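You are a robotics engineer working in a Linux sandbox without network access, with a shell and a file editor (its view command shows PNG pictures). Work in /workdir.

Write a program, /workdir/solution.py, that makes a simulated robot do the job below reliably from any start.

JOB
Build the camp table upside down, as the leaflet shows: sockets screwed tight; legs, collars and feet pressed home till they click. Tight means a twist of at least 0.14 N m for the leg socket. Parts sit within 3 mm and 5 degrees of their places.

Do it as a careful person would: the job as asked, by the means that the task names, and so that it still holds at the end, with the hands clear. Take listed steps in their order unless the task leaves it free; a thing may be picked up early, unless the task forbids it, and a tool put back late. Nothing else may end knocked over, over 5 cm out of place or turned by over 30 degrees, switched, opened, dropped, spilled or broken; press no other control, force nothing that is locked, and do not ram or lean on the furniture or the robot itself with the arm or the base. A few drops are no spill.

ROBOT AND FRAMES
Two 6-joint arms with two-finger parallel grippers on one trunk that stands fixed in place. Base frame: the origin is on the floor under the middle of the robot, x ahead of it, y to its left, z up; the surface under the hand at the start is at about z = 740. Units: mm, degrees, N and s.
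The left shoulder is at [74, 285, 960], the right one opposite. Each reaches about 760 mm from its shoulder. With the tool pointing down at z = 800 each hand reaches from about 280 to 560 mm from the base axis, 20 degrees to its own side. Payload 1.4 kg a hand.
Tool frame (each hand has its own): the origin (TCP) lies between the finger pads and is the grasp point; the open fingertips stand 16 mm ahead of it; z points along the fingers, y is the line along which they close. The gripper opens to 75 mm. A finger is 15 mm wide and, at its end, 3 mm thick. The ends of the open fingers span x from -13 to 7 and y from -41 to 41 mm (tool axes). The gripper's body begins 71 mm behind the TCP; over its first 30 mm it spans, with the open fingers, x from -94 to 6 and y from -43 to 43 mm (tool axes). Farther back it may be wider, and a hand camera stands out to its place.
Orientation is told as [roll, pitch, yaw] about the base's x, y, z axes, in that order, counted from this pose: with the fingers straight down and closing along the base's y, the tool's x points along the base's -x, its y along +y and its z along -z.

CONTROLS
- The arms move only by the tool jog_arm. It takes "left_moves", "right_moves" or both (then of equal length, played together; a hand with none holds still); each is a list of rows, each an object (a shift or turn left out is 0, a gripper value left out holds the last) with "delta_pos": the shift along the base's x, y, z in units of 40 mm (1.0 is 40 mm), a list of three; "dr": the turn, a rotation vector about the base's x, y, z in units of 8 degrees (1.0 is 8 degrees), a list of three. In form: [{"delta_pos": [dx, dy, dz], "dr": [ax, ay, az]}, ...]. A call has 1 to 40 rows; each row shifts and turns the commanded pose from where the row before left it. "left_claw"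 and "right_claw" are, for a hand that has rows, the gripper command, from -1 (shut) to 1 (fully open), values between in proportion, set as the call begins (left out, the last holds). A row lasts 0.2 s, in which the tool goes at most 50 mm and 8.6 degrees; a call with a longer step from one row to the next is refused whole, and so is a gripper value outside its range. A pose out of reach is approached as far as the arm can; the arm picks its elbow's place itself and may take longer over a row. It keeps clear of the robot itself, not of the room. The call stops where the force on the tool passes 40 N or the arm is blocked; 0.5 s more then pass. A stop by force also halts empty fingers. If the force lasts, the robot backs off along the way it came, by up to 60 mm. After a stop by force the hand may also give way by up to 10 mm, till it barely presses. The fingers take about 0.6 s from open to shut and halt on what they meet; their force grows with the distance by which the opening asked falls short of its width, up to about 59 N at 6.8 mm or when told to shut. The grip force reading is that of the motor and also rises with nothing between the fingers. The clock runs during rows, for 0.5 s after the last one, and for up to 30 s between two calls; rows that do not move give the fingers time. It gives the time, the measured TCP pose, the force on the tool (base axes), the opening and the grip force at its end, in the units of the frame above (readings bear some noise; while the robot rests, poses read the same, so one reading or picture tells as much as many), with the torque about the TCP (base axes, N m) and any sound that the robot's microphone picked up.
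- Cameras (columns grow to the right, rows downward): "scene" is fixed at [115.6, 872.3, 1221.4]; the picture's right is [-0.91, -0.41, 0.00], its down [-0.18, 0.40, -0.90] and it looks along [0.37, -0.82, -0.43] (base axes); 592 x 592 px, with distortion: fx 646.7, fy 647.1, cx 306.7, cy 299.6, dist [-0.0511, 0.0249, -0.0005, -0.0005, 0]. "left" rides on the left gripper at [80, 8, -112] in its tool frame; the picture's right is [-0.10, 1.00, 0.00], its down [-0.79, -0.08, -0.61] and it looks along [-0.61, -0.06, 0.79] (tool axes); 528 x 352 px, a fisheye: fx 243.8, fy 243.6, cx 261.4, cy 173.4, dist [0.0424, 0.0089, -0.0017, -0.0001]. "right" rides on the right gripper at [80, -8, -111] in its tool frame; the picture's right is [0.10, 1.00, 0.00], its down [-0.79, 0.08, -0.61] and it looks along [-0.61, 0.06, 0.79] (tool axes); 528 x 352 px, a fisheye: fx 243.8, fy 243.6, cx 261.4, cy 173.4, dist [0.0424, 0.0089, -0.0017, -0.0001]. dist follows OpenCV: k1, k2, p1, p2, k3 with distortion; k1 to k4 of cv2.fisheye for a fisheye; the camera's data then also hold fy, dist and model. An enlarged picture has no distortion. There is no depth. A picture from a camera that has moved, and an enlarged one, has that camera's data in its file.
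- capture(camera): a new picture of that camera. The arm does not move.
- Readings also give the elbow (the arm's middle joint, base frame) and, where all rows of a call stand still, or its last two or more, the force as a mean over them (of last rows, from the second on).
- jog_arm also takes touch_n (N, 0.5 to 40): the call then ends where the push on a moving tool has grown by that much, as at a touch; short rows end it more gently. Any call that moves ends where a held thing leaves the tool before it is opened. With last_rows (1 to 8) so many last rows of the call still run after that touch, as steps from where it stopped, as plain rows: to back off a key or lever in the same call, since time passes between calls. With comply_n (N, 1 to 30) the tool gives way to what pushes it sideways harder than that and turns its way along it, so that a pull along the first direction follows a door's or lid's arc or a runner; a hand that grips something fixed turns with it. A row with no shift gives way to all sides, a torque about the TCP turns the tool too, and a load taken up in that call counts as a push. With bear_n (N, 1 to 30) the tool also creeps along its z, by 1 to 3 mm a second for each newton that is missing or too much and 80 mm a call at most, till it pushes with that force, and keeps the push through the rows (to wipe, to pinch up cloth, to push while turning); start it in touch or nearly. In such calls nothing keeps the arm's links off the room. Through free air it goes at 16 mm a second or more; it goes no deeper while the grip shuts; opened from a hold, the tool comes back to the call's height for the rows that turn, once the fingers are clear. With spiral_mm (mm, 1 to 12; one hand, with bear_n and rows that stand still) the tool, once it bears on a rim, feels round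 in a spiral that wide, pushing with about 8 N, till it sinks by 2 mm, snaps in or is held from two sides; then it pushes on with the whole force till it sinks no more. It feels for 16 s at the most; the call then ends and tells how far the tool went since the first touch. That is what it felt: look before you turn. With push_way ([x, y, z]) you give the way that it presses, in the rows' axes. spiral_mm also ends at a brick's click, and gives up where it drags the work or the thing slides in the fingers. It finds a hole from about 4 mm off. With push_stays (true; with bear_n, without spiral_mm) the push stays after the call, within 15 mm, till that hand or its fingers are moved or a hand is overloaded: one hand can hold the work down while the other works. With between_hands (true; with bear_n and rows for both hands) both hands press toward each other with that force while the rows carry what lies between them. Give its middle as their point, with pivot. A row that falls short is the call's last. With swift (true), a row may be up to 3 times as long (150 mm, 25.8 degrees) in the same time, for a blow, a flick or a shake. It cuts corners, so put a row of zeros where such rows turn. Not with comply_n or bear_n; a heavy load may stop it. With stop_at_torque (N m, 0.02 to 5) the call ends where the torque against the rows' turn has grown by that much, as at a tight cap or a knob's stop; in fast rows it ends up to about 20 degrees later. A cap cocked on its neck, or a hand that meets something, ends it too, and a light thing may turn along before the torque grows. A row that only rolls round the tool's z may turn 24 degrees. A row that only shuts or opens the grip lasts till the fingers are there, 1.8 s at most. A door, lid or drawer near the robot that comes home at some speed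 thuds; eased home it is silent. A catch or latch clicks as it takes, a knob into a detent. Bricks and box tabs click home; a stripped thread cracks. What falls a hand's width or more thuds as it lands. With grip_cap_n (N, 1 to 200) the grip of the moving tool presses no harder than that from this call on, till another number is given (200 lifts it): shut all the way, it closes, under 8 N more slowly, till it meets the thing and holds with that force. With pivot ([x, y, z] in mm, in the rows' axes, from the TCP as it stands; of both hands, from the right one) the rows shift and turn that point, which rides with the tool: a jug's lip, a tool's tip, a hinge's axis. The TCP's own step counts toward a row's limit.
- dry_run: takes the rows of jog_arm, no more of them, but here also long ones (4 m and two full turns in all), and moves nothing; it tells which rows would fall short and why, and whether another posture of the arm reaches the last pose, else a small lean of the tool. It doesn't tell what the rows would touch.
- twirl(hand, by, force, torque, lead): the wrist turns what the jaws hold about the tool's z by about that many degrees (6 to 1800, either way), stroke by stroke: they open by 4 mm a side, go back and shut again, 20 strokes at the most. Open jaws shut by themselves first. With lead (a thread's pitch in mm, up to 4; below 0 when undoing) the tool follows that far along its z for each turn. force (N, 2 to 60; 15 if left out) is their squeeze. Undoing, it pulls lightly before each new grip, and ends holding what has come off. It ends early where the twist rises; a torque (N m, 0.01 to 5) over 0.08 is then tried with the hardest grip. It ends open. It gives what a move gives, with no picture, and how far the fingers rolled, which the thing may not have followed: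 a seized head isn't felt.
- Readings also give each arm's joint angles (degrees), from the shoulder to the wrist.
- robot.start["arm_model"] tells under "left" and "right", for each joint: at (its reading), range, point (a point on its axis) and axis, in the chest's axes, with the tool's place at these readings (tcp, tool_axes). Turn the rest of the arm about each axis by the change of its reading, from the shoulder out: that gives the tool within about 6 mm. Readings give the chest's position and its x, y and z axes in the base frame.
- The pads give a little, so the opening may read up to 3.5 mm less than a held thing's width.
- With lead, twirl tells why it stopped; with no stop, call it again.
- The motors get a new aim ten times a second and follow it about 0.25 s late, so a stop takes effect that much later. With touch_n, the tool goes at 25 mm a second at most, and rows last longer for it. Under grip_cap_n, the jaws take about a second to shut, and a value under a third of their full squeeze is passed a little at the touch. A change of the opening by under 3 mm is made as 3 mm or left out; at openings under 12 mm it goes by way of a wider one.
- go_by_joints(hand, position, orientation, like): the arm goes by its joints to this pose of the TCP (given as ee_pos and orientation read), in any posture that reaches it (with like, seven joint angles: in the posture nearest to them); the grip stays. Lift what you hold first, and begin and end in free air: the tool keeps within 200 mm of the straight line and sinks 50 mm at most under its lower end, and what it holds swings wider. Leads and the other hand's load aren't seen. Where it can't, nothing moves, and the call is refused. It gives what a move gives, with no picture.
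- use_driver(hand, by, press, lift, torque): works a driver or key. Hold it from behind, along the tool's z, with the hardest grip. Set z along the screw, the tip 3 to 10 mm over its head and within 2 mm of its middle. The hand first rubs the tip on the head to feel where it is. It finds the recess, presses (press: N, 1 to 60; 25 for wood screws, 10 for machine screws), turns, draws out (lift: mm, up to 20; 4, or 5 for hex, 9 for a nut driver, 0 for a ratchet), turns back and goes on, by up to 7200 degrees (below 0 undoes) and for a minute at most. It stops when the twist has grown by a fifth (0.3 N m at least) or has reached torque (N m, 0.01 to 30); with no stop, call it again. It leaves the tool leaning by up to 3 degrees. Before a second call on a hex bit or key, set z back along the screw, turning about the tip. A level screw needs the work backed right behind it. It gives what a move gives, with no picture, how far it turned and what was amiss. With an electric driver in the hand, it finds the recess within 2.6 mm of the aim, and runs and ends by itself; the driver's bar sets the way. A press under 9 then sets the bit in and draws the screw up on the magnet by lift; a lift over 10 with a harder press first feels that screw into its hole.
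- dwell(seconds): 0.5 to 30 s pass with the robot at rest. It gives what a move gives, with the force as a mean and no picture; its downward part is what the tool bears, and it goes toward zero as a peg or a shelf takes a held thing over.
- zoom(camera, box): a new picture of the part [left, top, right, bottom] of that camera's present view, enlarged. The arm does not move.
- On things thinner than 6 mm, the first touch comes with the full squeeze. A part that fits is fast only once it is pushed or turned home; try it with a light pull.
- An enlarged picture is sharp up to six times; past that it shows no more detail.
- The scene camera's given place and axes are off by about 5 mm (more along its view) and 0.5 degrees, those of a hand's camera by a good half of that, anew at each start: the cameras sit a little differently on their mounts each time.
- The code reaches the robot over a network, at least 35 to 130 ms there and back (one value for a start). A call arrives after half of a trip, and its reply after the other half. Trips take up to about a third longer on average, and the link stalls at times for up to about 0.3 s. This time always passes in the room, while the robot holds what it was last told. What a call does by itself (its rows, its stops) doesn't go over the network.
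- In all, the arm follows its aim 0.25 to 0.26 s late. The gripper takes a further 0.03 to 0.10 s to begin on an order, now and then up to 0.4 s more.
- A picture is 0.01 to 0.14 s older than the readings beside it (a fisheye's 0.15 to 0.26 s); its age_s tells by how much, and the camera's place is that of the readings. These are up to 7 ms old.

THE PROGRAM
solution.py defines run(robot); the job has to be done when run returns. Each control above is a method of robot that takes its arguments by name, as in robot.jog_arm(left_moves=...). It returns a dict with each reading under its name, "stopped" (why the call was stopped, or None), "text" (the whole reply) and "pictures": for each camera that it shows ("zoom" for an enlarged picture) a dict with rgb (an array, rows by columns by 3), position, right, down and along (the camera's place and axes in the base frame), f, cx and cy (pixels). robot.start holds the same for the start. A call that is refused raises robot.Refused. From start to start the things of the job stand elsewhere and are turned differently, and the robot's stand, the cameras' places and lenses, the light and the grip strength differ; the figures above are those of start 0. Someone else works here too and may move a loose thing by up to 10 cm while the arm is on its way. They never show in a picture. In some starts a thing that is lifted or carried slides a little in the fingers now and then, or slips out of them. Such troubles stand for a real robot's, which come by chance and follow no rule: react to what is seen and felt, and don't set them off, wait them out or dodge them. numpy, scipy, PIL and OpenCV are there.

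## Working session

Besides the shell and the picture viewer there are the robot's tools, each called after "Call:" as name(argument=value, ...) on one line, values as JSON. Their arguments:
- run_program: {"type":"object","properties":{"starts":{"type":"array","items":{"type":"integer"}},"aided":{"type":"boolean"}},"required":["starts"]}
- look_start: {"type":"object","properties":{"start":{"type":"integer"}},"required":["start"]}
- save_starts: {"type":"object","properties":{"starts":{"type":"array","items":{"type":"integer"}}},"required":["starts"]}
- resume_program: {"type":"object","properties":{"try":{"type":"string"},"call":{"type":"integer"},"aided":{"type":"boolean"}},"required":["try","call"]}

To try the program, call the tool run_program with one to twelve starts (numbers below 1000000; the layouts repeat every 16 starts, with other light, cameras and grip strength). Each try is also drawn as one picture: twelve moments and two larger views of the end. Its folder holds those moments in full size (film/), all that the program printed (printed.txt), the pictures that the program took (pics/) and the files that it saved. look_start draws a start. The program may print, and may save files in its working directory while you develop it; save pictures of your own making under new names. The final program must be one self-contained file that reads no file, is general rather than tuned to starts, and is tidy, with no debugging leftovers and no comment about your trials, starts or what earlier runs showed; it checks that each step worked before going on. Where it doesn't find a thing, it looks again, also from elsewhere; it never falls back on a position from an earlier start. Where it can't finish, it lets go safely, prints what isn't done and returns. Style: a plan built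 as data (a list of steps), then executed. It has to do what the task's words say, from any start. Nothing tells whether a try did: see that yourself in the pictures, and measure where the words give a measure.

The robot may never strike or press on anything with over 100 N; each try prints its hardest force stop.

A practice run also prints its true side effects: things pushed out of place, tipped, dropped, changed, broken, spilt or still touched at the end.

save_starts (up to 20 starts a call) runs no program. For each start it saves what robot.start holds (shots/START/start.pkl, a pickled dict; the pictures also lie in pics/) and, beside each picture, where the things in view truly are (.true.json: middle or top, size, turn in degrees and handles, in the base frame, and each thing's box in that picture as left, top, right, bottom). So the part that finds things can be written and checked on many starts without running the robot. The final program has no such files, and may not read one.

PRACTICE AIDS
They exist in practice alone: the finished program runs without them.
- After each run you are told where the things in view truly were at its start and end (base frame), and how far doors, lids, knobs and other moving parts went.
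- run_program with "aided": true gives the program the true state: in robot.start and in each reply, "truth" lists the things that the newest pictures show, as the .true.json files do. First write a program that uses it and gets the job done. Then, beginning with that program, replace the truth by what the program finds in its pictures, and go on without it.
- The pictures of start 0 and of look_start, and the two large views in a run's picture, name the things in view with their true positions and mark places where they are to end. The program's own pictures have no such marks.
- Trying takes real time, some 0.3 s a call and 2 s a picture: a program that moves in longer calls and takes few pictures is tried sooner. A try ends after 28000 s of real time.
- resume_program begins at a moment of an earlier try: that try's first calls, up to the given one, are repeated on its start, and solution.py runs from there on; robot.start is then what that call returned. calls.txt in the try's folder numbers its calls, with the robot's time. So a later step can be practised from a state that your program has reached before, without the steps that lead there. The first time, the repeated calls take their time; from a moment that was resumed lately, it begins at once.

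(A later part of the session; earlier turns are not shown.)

```bash
cd /workdir; cat src/c_vision.py
```

```text
# ---------------------------------------------------------------- pictures and edges


def camera_pose(picture):
    u, _, v = np.linalg.svd(np.c_[picture["right"], picture["down"], picture["along"]])
    return pose(u @ v, picture["position"])


class View:
    """A picture, where it was taken from (slack is that place's covariance), and the pixels to ignore."""

    def __init__(self, picture, frame):
        self.lens = {key: value for key, value in picture.items() if key != "rgb"}
        self.frame, self.slack = frame, 1e-4 * np.eye(3)
        self.rgb = picture["rgb"]
        self.image = cv2.GaussianBlur(self.rgb.astype(np.float32), (0, 0), 0.7)
        self.hidden = np.zeros(self.rgb.shape[:2], np.uint8)
        if self.lens.get("model") == "fisheye":
            rows, columns = np.indices(self.hidden.shape)
            self.hidden[np.hypot(columns - self.lens["cx"], rows - self.lens["cy"]) > self.rgb.shape[1] / 2] = 1

    def project(self, points):
        return lens_pixels(self.lens, (np.asarray(points, float) - self.frame[:3, 3]) @ self.frame[:3, :3])

    def distance(self, point):
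        return norm(np.asarray(point) - self.frame[:3, 3])

    def on_level(self, pixels, height):
        """Where the rays through these pixels meet a level plane."""
        rays = lens_rays(self.lens, pixels) @ self.frame[:3, :3].T
        return self.frame[:3, 3] + rays * ((height - self.frame[2, 3]) / np.minimum(rays[..., 2:], -1e-3))

    def sample(self, image, pixels, outside=0):
        grid = np.clip(pixels, -9999, 9999).astype(np.float32)
        return cv2.remap(image, grid[..., 0], grid[..., 1], cv2.INTER_LINEAR,
                         borderMode=cv2.BORDER_CONSTANT, borderValue=outside)

    def sees(self, points):
        return self.sample(self.hidden, self.project(points).reshape(1, -1, 2), 1)[0] == 0

    def hide(self, vertices, margin=0.0):
        """Masks a convex body, grown by a margin in mm."""
        local = (vertices - self.frame[:3, 3]) @ self.frame[:3, :3]
        if self.lens.get("model") == "fisheye":
            a, b = np.triu_indices(len(local[::1 + len(local) // 12]), 1)
            few = local[::1 + len(local) // 12]
            local = np.vstack([local, (few[a] + few[b]) / 2])
        local = local[local[:, 2] > 0.2 * norm(local)]
        if len(local) > 2:
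            pixels = np.clip(lens_pixels(self.lens, local), -5000, 5000)
            hull = cv2.convexHull(np.round(pixels).astype(np.int32))
            cv2.fillConvexPoly(self.hidden, hull, 1)
            grow = int(2 * margin * self.lens["f"] / norm(local).max())
            cv2.polylines(self.hidden, [hull], True, 1, max(1, grow))

    def without(self, pieces, frame, margin):
        """A copy in which a shape is masked."""
        view = copy.copy(self)
        view.hidden = self.hidden.copy()
        for _, vertices in pieces:
            view.hide(carry(frame, vertices), margin)
        return view


def fisheye_gain(k, t):
    return 1 + t**2 * (k[0] + t**2 * (k[1] + t**2 * (k[2] + t**2 * k[3])))


def radial_gain(k, r2):
    return 1 + r2 * (k[0] + r2 * (k[1] + r2 * k[4]))


def lens_pixels(lens, local):
    flat, depth = local[..., :2], local[..., 2:]
    if lens.get("model") == "fisheye":
        t = np.arctan2(norm(flat)[..., None], depth)
        flat = unit(flat) * t * fisheye_gain(lens["dist"], np.minimum(t, 1.6))
    else:
        flat = flat / np.maximum(depth, 1e-3)
        if lens.get("model"):
            flat = flat * radial_gain(lens["dist"], np.minimum(norm(flat)[..., None] ** 2, 1.5))
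    return flat * [lens["f"], lens.get("fy", lens["f"])] + [lens["cx"], lens["cy"]]


def lens_rays(lens, pixels):
    seen = (np.asarray(pixels, float) - [lens["cx"], lens["cy"]]) / [lens["f"], lens.get("fy", lens["f"])]
    flat = seen
    for _ in range(6 if lens.get("model") else 0):
        r = norm(flat)[..., None]
        flat = seen / (fisheye_gain(lens["dist"], r) if lens["model"] == "fisheye" else radial_gain(lens["dist"], r**2))
    r = norm(flat)[..., None]
    if lens.get("model") == "fisheye":
        return np.concatenate([unit(flat) * np.sin(r), np.cos(r)], -1)
    return unit(np.concatenate([flat, np.ones_like(r)], -1))


TINTS = {"green": np.array([-1, 2, -1]) / 0.14, "mat": np.array([-1, 0, 1]) / 0.14,
         "blue": np.array([-1, 0, 1]) / 0.18, "orange": np.array([1, -1, 0]) / 0.14}


def tint(colour, material):
    """About 1 or more where a colour is that of the material rather than grey."""
    return (colour @ TINTS[material]) / (colour.sum(-1) + 25)


def greyness(colour):
    """From 0 to 1: how free a colour is of the tints of wood, collars and the top."""
    return np.clip(3 - 2 * np.maximum(np.abs(tint(colour, "blue")), tint(colour, "green")), 0, 1)


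def contrast(material, inside, outside):
    """From 0 to 1: how much a step in colour looks like the rim of this material."""
    steps = np.log((outside + 8) / (inside + 8))
    hue = sum(np.abs(tint(outside, name) - tint(inside, name)) for name in ("green", "blue"))
    if material == "dark":
        value = np.minimum(np.maximum(steps.mean(-1), -0.35 * steps.mean(-1)) / 0.25, 1) * greyness(inside)
    elif material in ("rubber", "cap"):
        darker = steps.mean(-1)
        value = (np.maximum(darker, darker * (-1 if material == "cap" else -0.3)) / 0.15 + 2 * hue).clip(0, 1) * greyness(inside)
    elif material == "steel":
        value = np.minimum(norm(steps) / 0.4, 0.7) + np.minimum(hue, 0.5)
    else:
        value = tint(inside, material) - tint(outside, material)
    return np.clip(1.25 * value - 0.25, 0, 1)


@dataclass
class Outline:
    """Points of a model's outline with their outward normals in the picture."""
    points: np.ndarray
    normals: np.ndarray
    materials: np.ndarray

    def only(self, keep):
        return Outline(self.points[keep], self.normals[keep], self.materials[keep])

    def slopes(self, view, centre):
        """Pixels moved along each normal for a twist of the points about a centre."""
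        here = view.project(self.points)
        by_shift = np.stack([np.sum((view.project(self.points + 0.1 * axis) - here) * self.normals, -1)
                             for axis in np.eye(3)], -1) / 0.1
        return np.c_[np.radians(np.cross(self.points - centre, by_shift)), by_shift]


def silhouette(view, pieces, frame, spacing=5.0):
    """The visible outline of a shape made of convex pieces, and the whole rim of a cap that faces the camera."""
    cover = np.zeros_like(view.hidden)
    points, normals, materials = [], [], []
    for material, vertices in pieces:
        corners = carry(frame, vertices)
        pixels = np.clip(view.project(corners), -3000, 3000)
        loop = cv2.convexHull(pixels.astype(np.float32), returnPoints=False)[:, 0]
        cv2.fillConvexPoly(cover, np.round(pixels[loop] * 16).astype(np.int32), 1, shift=4)
        ahead = np.roll(loop, -1)
        run = pixels[ahead] - pixels[loop]
        ends = np.cumsum(norm(run))
        marks = np.arange(min(spacing, ends[-1]) / 2, ends[-1], spacing)
        k = np.searchsorted(ends, marks)
        back = ((ends[k] - marks) / np.maximum(norm(run[k]), 1e-9))[:, None]
        points.append(corners[ahead[k]] * (1 - back) + corners[loop[k]] * back)
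        normals.append(unit(np.c_[run[k, 1], -run[k, 0]]))
        materials += [material] * len(k)
    line = Outline(np.vstack(points), np.vstack(normals), np.array(materials))
    if not len(line.points):
        return line
    beyond = view.project(line.points) + 1.8 * line.normals
    facing = (line.materials == "cap") & (unit(view.frame[:3, 3] - line.points) @ frame[:3, 2] > 0.3)
    return line.only(((view.sample(cover, beyond[None], 1)[0] == 0) | facing) & view.sees(line.points))


def straight_edges(view, frame, runs, spacing):
    """The visible outline of straight edges given as (start, end, outward, material)."""
    points, alongs, outwards, materials = [], [], [], []
    for start, end, outward, material in runs:
        count = int(math.dist(start, end) / spacing) + 1
        points.append(carry(frame, np.linspace(start, end, count)))
        alongs.append(np.tile(frame[:3, :3] @ unit(np.subtract(end, start)), (count, 1)))
        outwards.append(np.tile(frame[:3, :3] @ outward, (count, 1)))
        materials += [material] * count
    points = np.vstack(points)
    here = view.project(points)
    along = unit(view.project(points + np.vstack(alongs)) - here)
    normals = np.c_[along[:, 1], -along[:, 0]]
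    normals *= np.sign(np.sum((view.project(points + np.vstack(outwards)) - here) * normals, -1))[:, None]
    apart = norm(np.diff(here, axis=0, prepend=here[:1] + 99))
    spaced = np.diff(np.floor(np.cumsum(np.minimum(apart, 4)) / 4), prepend=-1) > 0
    return Outline(points, normals, np.array(materials)).only(view.sees(points) & spaced)


def scan(view, line, reach):
    """Edges found along each normal within a reach in pixels: their offsets and strengths."""
    offsets = np.arange(-reach - 4, reach + 5, dtype=float)
    grid = view.project(line.points)[:, None] + line.normals[:, None] * offsets[:, None]
    along = line.normals[:, None, ::-1] * [1, -1]
    colour = sum(view.sample(view.image, grid + step * along) for step in (-1.6, 0, 1.6)) / 3
    blind = maximum_filter1d(view.sample(view.hidden, grid, 1), 7, axis=1)[:, 4:-4]
    slope = norm(gaussian_filter1d(colour, 0.7, axis=1, order=1))
    before, peak, after = slope[:, 3:-5], slope[:, 4:-4], slope[:, 5:-3]
    inside, outside = (colour[:, 1:-7] + colour[:, 2:-6]) / 2, (colour[:, 6:-2] + colour[:, 7:-1]) / 2
    strength = np.zeros(peak.shape)
    for material in set(line.materials):
        rows = line.materials == material
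        strength[rows] = contrast(material, inside[rows], outside[rows])
    strength *= (peak > before) & (peak >= after) & (blind == 0)
    strength *= np.clip(2.5 * peak / (maximum_filter1d(peak, 7, axis=1) + 1e-6) - 1, 0, 1)
    bend = np.minimum(before - 2 * peak + after, -1e-6)
    return offsets[4:-4] + np.clip(0.5 * (before - after) / bend, -0.5, 0.5), strength


def best_guess(slopes, strength, mean, covariance, rng):
    """Cross-entropy search for the change that puts most outline points on an edge."""
    reach = strength.shape[1] // 2
    rows = np.arange(len(slopes))
    weight = np.linalg.inv(covariance)
    centre, spread = mean, covariance
    for _ in range(5):
        blur = max(1.0, 0.25 * math.sqrt(np.mean(np.sum(slopes @ spread * slopes, -1))))
        table = gaussian_filter1d(maximum_filter1d(strength, 1 + 2 * int(blur), axis=1), blur / 2, axis=1)
        guesses = centre + rng.standard_normal((300, len(mean))) @ np.linalg.cholesky(spread).T
        guesses[0] = centre
        columns = np.clip(np.rint(guesses @ slopes.T).astype(int) + reach, 0, 2 * reach)
        merit = 60 * table[rows, columns].mean(-1) - 0.5 * np.sum((guesses - mean) @ weight * (guesses - mean), -1)
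        elite = guesses[np.argsort(-merit)[:15]]
        centre, spread = elite[:5].mean(0), 0.7 * np.cov(elite.T) + 0.2 * spread
    return elite[0]


def align(outlines, covariance, noise, rounds=3, seed=0):
    """Fits a model's parameters to the edges in some pictures.

    outlines(x) lists (view, outline, slopes) for parameters x, whose prior is zero with this
    covariance. Returns x, its covariance, and how well each outline point is matched.
    """
    rng = np.random.default_rng(seed)
    weight = np.linalg.inv(covariance)
    x, final, matched = np.zeros(len(covariance)), covariance, np.zeros(0)
    for turn in range(rounds):
        seen = [entry for entry in outlines(x) if len(entry[2])]
        if not seen:
            return x, covariance, np.zeros(0)
        slopes = np.vstack([entry[2] for entry in seen])
        doubt = covariance * 0.06**turn
        spread = math.sqrt(np.percentile(np.sum(slopes @ doubt * slopes, -1), 80))
        scans = [scan(view, line, int(np.clip(3 * spread, 5, 70))) for view, line, _ in seen]
        offsets, strength = (np.vstack(part) for part in zip(*scans))
        step = best_guess(slopes, strength, np.zeros(len(x)), doubt, rng) if spread > 1.5 else np.zeros(len(x))
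        rows = np.arange(len(slopes))
        for tolerance in (3.0, 2.0, 1.5, 1.0, 1.0):
            closeness = strength * np.exp(-0.5 * ((offsets - (slopes @ step)[:, None]) / tolerance) ** 2)
            k = closeness.argmax(1)
            matched = closeness[rows, k]
            pull = slopes.T * matched / noise**2
            final = np.linalg.inv(pull @ slopes + weight)
            step = final @ (pull @ offsets[rows, k] - weight @ x)
        x = x + step
    return x, final, strength[rows, k] * (np.abs(offsets[rows, k] - slopes @ step) < 2)


@dataclass
class Fit:
    frame: np.ndarray
    covariance: np.ndarray
    matched: np.ndarray

    @property
    def quality(self):
        return float(self.matched.sum() / max(len(self.matched), 12))


def doubt(turns, shifts, axes=np.eye(3)):
    """The covariance of a twist, from standard deviations about and along the given axes."""
    both = np.kron(np.eye(2), axes)
    return both @ np.diag(np.r_[np.broadcast_to(turns, 3), np.broadcast_to(shifts, 3)] ** 2.0) @ both.T


def fit_shape(views, pieces, frame, covariance, pivot=(0, 0, 0), rounds=3):
    """Refines the pose of a shape from its silhouettes; the twist is about its pivot point."""
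    start, back = frame @ shift(*pivot), shift(*np.negative(pivot))

    def outlines(x):
        entries = []
        for k, view in enumerate(views):
            slack = slice(6 + 3 * k, 9 + 3 * k)
            centred = moved(nudged(start, x[:6]), x[slack])
            line = silhouette(view, pieces, centred @ back)
            slopes = np.zeros((len(line.points), len(x)))
            slopes[:, :6] = line.slopes(view, centred[:3, 3])
            slopes[:, slack] = slopes[:, 3:6]
            entries.append((view, line, slopes))
        return entries

    x, final, matched = align(outlines, block_diag(covariance, *[view.slack for view in views]), 1.5, rounds)
    return Fit(nudged(start, x[:6]) @ back, final[:6, :6], matched)


def best_fit(views, pieces, guesses, covariance):
    """The first good fit from a run of guesses, or else the best."""
    fits = []
    for frame in guesses:
        fits.append(fit_shape(views, pieces, frame, covariance, rounds=4))
        if fits[-1].quality > 0.72:
            break
    return max(fits, key=lambda fit: fit.quality)


def anchored(view, support, frame):
    """The view, shifted until a shape that it shows is exactly at its pose; None if that isn't seen well."""
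    fit = fit_shape([view], support.pieces, frame, doubt(0.02, [2.5, 2.5, 1.5]), support.mouth)
    if fit.quality < 0.4:
        return None
    view = copy.copy(view)
    view.frame = moved(view.frame, carry(frame, support.mouth) - carry(fit.frame, support.mouth))
    view.slack = fit.covariance[3:, 3:] + np.diag([0.15, 0.15, 0.9]) ** 2
    return view


def rim_maps(view, material, shrink):
    """For twelve outward directions, how much each pixel of a shrunken picture looks like a rim."""
    small = cv2.resize(view.image, None, fx=1 / shrink, fy=1 / shrink, interpolation=cv2.INTER_AREA)
    blind = cv2.dilate(cv2.resize(view.hidden, small.shape[1::-1], interpolation=cv2.INTER_NEAREST), np.ones((3, 3)))
    grid = np.moveaxis(np.indices(blind.shape, np.float32)[::-1], 0, -1)
    maps = []
    for direction in RING[::4].astype(np.float32):
        inside, outside, left, right = (cv2.remap(small, grid + step, None, cv2.INTER_LINEAR, borderMode=cv2.BORDER_REPLICATE)
                                        for step in (-direction, direction, direction[::-1] * np.float32([1, -1]),
                                                     direction[::-1] * np.float32([-1, 1])))
        across, along = norm(outside - inside), norm(right - left)
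        strength = contrast(material, inside, outside) * np.clip(2 - 2.2 * along / (across + 1e-3), 0, 1)
        spread = cv2.GaussianBlur(cv2.dilate(strength.astype(np.float32), np.ones((3, 3))), (0, 0), 1.0)
        maps.append(np.where(blind, 0.3, spread))
    return np.array(maps, np.float32)


def search(view, guesses, reach):
    """Slides each guess (kind, pose) up to a reach in mm across the picture; lists (score, kind, pose), best first."""
    centre = carry(guesses[0][1], SHAPES[guesses[0][0]].middle)
    scale = norm(view.project(centre + view.frame[:3, 0]) - view.project(centre))
    shrink = max(1.0, scale / 1.5)
    far = int(reach * scale / shrink) + 1
    maps = functools.cache(lambda material: np.pad(rim_maps(view, material, shrink), [(0, 0)] + [(far, far)] * 2,
                                                   constant_values=0.2))
    found = []
    for kind, frame in guesses:
        line = silhouette(view, SHAPES[kind].pieces, frame, 2.5 * shrink)
        pixels = np.clip((view.project(line.points) + 0.5) / shrink, 0, np.array(view.hidden.shape[::-1]) / shrink - 2)
        directions = np.rint(np.arctan2(line.normals[:, 1], line.normals[:, 0]) * 6 / math.pi).astype(int)
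        scores = np.zeros((2 * far + 1, 2 * far + 1), np.float32)
        for material, direction, (u, v) in zip(line.materials, directions, pixels.astype(int)):
            scores += maps(material)[direction, v:v + 2 * far + 1, u:u + 2 * far + 1]
        step = (np.array(np.unravel_index(scores.argmax(), scores.shape))[::-1] - far) * shrink
        middle = carry(frame, SHAPES[kind].middle)
        there = view.on_level(view.project(middle) + step, middle[2])
        found.append((scores.max() / max(len(pixels), 20), kind, moved(frame, there - middle)))
    return sorted(found, key=lambda entry: -entry[0])
```

```bash
cd /workdir; for s in 48 44; do echo == $s; grep identify runs/030_start$s/out.txt | awk '{q=substr($NF,2)+0; if (q>=0.7) print}' | sed 's/identify.*->//; s/  */ /g' | cut -c1-100; done; ls runs/030_start48/pics | grep -v zoom | grep png | tr '\n' ' '
```

```text
== 48
[34 51] foot [ 642.5 -304.3 751.5] tilt 85 q0.86
[35 51] socket [ 373.9 -223.9 765.7] tilt 96 q0.95
[36 51] foot [ 517.1 -283.2 763. ] tilt 1 q0.76
[37 51] foot [ 469.3 -157.5 763. ] tilt 1 q0.80
[38 51] foot [ 491.2 -332.4 763. ] tilt 1 q0.87
[43 51] foot [ 516.9 -282.9 763. ] tilt 1 q0.75
[44 51] collar [ 378. -160.6 757.6] tilt 0 q0.70
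[48 106] foot [ 467. -158.8 762.9] tilt 0 q0.96
[49 106] foot [ 573.2 -419.2 752. ] tilt 1 q0.96
[50 106] socket [ 518.6 -400.3 754.7] tilt 97 q0.85
[51 106] foot [ 514.6 -283.8 762.9] tilt 0 q0.85
[52 106] socket [ 338.1 -374.1 761.4] tilt 70 q0.82
[67 150] foot [ 358.2 -228.3 762.4] tilt 85 q0.75
[69 150] foot [ 464.3 -159.7 762.7] tilt 180 q0.84
[74 179] foot [ 636.1 -282.8 751.4] tilt 86 q0.75
[75 179] foot [ 515.3 -283.5 762.9] tilt 1 q0.81
[77 179] foot [ 551.5 -276.4 762.4] tilt 85 q0.71
[78 179] foot [ 574.1 -418.4 751.9] tilt 1 q0.99
[84 205] foot [ 636.7 -285.6 751.5] tilt 86 q0.90
[90 216] collar [ 447.5 -315.5 757.5] tilt 0 q0.80
[93 216] foot [ 359.9 -232.3 762.4] tilt 85 q0.82
[99 241] socket [ 630.8 -295.9 754.7] tilt 96 q0.82
[104 241] foot [ 515.4 -285.9 763. ] tilt 0 q0.76
[108 241] collar [ 393.7 -331.9 757.6] tilt 0 q0.81
[109 241] socket [ 520.2 -402.2 754.7] tilt 97 q0.90
[113 282] socket [ 630.7 -295. 754.7] tilt 96 q0.82
[117 282] foot [ 515.4 -285.6 762.9] tilt 0 q0.75
[121 282] socket [ 520.5 -402. 754.7] tilt 97 q0.93
[125 324] foot [ 636.9 -303.5 751.9] tilt 85 q0.81
[132 343] foot [ 516.4 -285.9 763.3] tilt 0 q0.88
[133 343] socket [ 632.1 -295.3 755.1] tilt 97 q0.73
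[141 343] foot [ 517.5 -285.7 763.4] tilt 0 q0.85
[144 343] socket [ 341.2 -389.1 764.9] tilt 21 q0.73
[145 343] foot [ 512.3 -407. 751.9] tilt 86 q0.73
[147 343] foot [ 491.1 -338.2 763.3] tilt 180 q0.70
[159 464] socket [ 443.6 -356.8 766. ] tilt 96 q0.73
[181 559] foot [ 516.1 -282. 763.3] tilt 0 q0.83
[183 559] socket [ 520.3 -398.4 755. ] tilt 97 q0.78
[186 559] foot [ 575.4 -416.9 752.3] tilt 1 q0.95
[187 559] foot [ 527.8 -389.8 751.8] tilt 86 q0.81
[197 624] foot [311.6 369.2 763. ] tilt 180 q0.78
[207 660] foot [513.9 268.7 763.6] tilt 0 q0.71
[223 702] foot [559.2 387.7 763.6] tilt 1 q0.71
[225 702] foot [560.8 444.1 767.1] tilt 134 q0.85
[233 702] foot [516. 331. 763.1] tilt 85 q0.92
[238 776] foot [568.7 449.7 763.2] tilt 85 q0.71
[245 789] foot [308.5 441.6 763. ] tilt 85 q0.85
[247 789] foot [297.4 444.8 763.4] tilt 180 q0.75
[262 885] foot [ 516.8 -284.3 763.6] tilt 0 q0.83
[264 885] foot [ 516.8 -284.2 763.6] tilt 1 q0.84
[266 885] foot [ 576.5 -419.2 752.6] tilt 1 q0.97
[269 885] foot [ 484.1 -337. 766.5] tilt 22 q0.70
[273 885] foot [ 553.1 -161.8 763.6] tilt 180 q0.73
== 44
[32 52] socket [ 589.5 -490.9 754.6] tilt 96 q0.82
[33 52] socket [ 509.2 -509. 754.6] tilt 96 q0.95
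[34 52] foot [ 569. -245.9 763. ] tilt 1 q0.91
[35 52] socket [ 517.5 -321.3 765.7] tilt 96 q0.96
[36 52] foot [ 569.7 -429.7 763. ] tilt 1 q0.99
[37 52] foot [ 569.8 -372.3 763. ] tilt 1 q0.91
[38 52] collar [ 526.3 -367.6 757.6] tilt 0 q0.79
[39 52] collar [ 494.8 -430. 757.6] tilt 0 q0.85
[49 114] socket [ 591.3 -490.5 754.3] tilt 96 q0.89
[66 167] foot [363.5 -99.9 751.5] tilt 0 q0.93
[68 167] collar [ 394.7 -197.2 758.7] tilt 10 q0.95
[79 205] foot [ 655.1 -261.7 762.3] tilt 85 q0.71
[82 224] foot [ 569.1 -245.4 763.3] tilt 1 q0.85
[83 224] socket [ 590.2 -489.8 755. ] tilt 96 q0.83
[94 224] foot [ 568.7 -428.2 763.2] tilt 180 q0.81
[99 279] socket [ 725.7 -334.2 754.9] tilt 96 q0.82
[100 279] socket [ 725.6 -334.3 754.9] tilt 96 q0.84
[112 329] socket [ 725.4 -334.1 754.9] tilt 96 q0.82
[113 329] socket [ 725. -334.2 754.9] tilt 96 q0.83
[124 376] socket [ 725.6 -334.2 754.7] tilt 96 q0.79
[138 376] foot [ 790.7 -442.7 751.6] tilt 85 q0.88
[151 450] socket [ 725. -336.4 754.6] tilt 96 q0.83
[153 450] foot [ 651.7 -262.8 762.9] tilt 180 q0.71
[158 450] foot [ 747.9 -386.5 751.5] tilt 85 q0.85
[160 450] foot [ 784.7 -416. 751.5] tilt 85 q0.76
[163 522] foot [364. -98.6 752.2] tilt 1 q0.98
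[164 522] foot [ 569.2 -245.1 763.2] tilt 0 q0.93
[173 544] socket [ 509.3 -508.4 754.8] tilt 96 q0.92
[199 645] foot [ 568.1 -432.4 763.1] tilt 180 q0.81
[243 782] foot [663.1 344.6 762.3] tilt 1 q0.75
[253 833] foot [659.3 338. 762.1] tilt 180 q0.90
[259 850] foot [460.9 229.3 761.6] tilt 85 q0.76
[261 850] foot [414. 344.8 764.9] tilt 112 q0.83
[267 850] foot [404.9 286.3 765.8] tilt 36 q0.81
000_left.png 000_right.png 000_scene.png 001_scene.png 002_left.png 003_right.png 007_left.png 011_left.png 014_left.png 018_left.png 023_right.png 027_right.png 032_right.png 036_right.png 039_right.png 060_right.png 084_right.png 094_right.png 106_right.png 112_right.png 123_right.png 140_right.png 154_right.png 162_right.png 192_right.png 205_left.png 216_right.png 218_right.png 229_right.png 237_left.png 248_left.png 261_left.png 264_left.png 281_left.png 285_left.png 308_right.png 
```

```bash
cd /workdir; wc -l src/*.py; cat src/h_find.py
```

```text
   203 src/a_geo.py
   140 src/b_shapes.py
   356 src/c_vision.py
   174 src/d_belief.py
   239 src/e_arm.py
   232 src/f_world.py
   415 src/g_plan.py
   100 src/h_find.py
   544 src/i_skills.py
  2403 total
# ---------------------------------------------------------------- finding loose parts

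FAIR_FIT = {"socket": 0.58, "leg": 0.5, "long brace": 0.55, "short brace": 0.55, "collar": 0.45, "foot": 0.68}
SURVEY = [(-40, -280), (-60, -440), (-165, -130), (120, -470), (190, -300), (-165, -330), (-150, -530), (-165, 60),
          (0, 0), (60, -540), (200, -420), (-165, 250), (0, 300), (140, 100), (0, 480), (220, 330), (-160, 480)]


def disc(diameter):
    return cv2.getStructuringElement(cv2.MORPH_ELLIPSE, (diameter, diameter))


def suspects(world, view):
    """Places where something unknown stands out from the table, clearest first, with the kinds it may be."""
    xs, ys = np.arange(TABLE_LOW[0] + 4, 330, 2.0), np.arange(TABLE_LOW[1] + 10, TABLE_HIGH[1], 2.0)
    ground = carry(world.belief.board, np.stack(np.broadcast_arrays(xs[:, None], ys[None], 4.0), -1))
    pixels, rays = view.project(ground), ground - view.frame[:3, 3]
    colour = view.sample(view.image, pixels)
    seen = (view.sample(view.hidden, pixels, 1) == 0) & (angle(rays, -UP) < 52) & (angle(rays, view.frame[:3, 2]) < 55)
    light = np.log(colour.max(-1) + 10) * seen
    darkness = cv2.morphologyEx(light.astype(np.float32), cv2.MORPH_BLACKHAT, disc(27)) / 0.3 * greyness(colour)
    on_wood = cv2.morphologyEx(np.where(seen, tint(colour, "blue"), 9).astype(np.float32), cv2.MORPH_TOPHAT, disc(19))
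    cues = [(tint(colour, "blue") - 0.4, ["collar"]), (tint(colour, "orange") - 0.9, ["leg"]),
            (np.maximum(darkness, on_wood * greyness(colour)), ["socket", "foot"]), (darkness, ["long brace", "short brace"])]
    found = []
    for cue, kinds in cues:
        cue = cv2.morphologyEx((cue * seen).astype(np.float32), cv2.MORPH_OPEN, disc(3))
        cue = cv2.GaussianBlur(cue, (0, 0), 2.0)
        for i, j in np.argwhere((cue > 0.4) & (cue == cv2.dilate(cue, disc(19)))):
            near = (slice(max(i - 9, 0), i + 10), slice(max(j - 9, 0), j + 10))
            found.append((cue[i, j], np.average(ground[near], (0, 1), cue[near].clip(0) ** 2), kinds))
    return [entry[1:] for entry in sorted(found, key=lambda entry: -entry[0])]


def leans(kind, frame):
    return min(abs(angle(frame[:3, 2], UP) - tilt) for tilt in SHAPES[kind].tilts) > 7


def refine(world, view, kind, frame):
    """Fits a part from a close guess; it rests on what is under it."""
    tilt = 6 if leans(kind, frame) else 0.7
    fit = fit_shape([view], SHAPES[kind].pieces, world.rest(kind, frame, -1.5), doubt([tilt, tilt, 4], [1.5, 1.5, 0.8]),
                    SHAPES[kind].middle)
    rested = world.rest(kind, fit.frame, -1.5)
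    return replace(fit, frame=rested) if abs(rested[2, 3] - fit.frame[2, 3]) < 4 else fit


def grounded(world, view, kind, frame):
    """A pose, sunk along the line of sight till the part rests on something."""
    sight = carry(frame, SHAPES[kind].middle) - view.frame[:3, 3]
    tries = (moved(frame, sight / sight[2] * rise) for rise in range(-18, 19))
    return next((low for low in tries if world.rest(kind, low, -1.5)[2, 3] < low[2, 3] + 0.5), frame)


def lying_at(world, kind, point, tilts):
    """Poses in which a part may lie if its most striking place is at a point."""
    shape = SHAPES[kind]
    striking = np.array([shape.rod, 0, min(shape.middle[2], 44)])
    frames = [resting(kind, tilt, heading, point) for tilt in tilts
              for heading in (range(0, 360, 3 if shape.long else 12) if tilt % 180 or shape.rod else [0])]
    return [(kind, world.rest(kind, moved(frame, frame[:3, :3] @ (shape.middle - striking)))) for frame in frames]


def identify(world, view, point, kinds):
    """The kind and fit that best explain what lies at a point, in any pose that it can rest in."""
    def fits(candidates, count):
        chosen = []
        for _, kind, frame in search(view, candidates, 28):
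            if len(chosen) < count and all(kind != other or angle(frame[:3, 2], known[:3, 2]) > 25 for other, known in chosen):
                chosen.append((kind, frame))
        return [(kind, refine(world, view, kind, grounded(world, view, kind, frame))) for kind, frame in chosen]

    def merit(entry):
        kind, fit = entry
        return fit.quality + 0.1 * (kind == "socket") + 0.05 * (fit.frame[2, 2] > 0.9) - 0.06 * leans(kind, fit.frame)

    found = fits([guess for kind in kinds for guess in lying_at(world, kind, point, SHAPES[kind].tilts)], 4)
    if world.level(point, 30) != world.level(point, -30) and not SHAPES[kinds[0]].long:
        found += fits([guess for kind in kinds for guess in lying_at(world, kind, point, (20, 40, 60, 78, 112, 128))], 2)
    return max(found, key=merit)


def shown(view, kind, frame):
    """The share of a part that a picture shows."""
    return view.sees(carry(frame, SHAPES[kind].vertices)).mean()


def refit(world, view, part):
    """Fits a known part anew: a loose one may lie a little aside, a fitted one may sit too high or askew."""
    shape, before = SHAPES[part.kind], world.frame(part)
    if part.slot is not None:
        seat = world.belief.top @ home(part.kind, part.slot)
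        rises = np.arange(1, 2 if part.kind == "leg" else TRAVEL[part.kind], 8)
        guesses = [seat @ shift(z=rise) @ spin(EY, pitch) for pitch in ((0, -5, 5) if shape.rod else (0,)) for rise in rises]
        return best_fit([view], shape.pieces, guesses, doubt([0.3, 2 if shape.rod else 0.3, 0.3], [0.8, 0.8, 3], seat[:3, :3]))
    if shape.long:
        return fit_shape([view], shape.pieces, before, doubt([0.7, 0.7, 2], [2.5, 2.5, 0.7]), shape.middle)
    turns = (-12, -6, 0, 6, 12) if before[2, 2] < 0.99 else (0,)
    found = search(view, [(part.kind, swung(before, world.middle(part), turn)) for turn in turns], 10)[0][2]
    guesses = [before] + [found] * int(norm((found - before)[:3, 3]) < 18)
    return max((refine(world, view, part.kind, frame) for frame in guesses), key=lambda fit: fit.quality)
```

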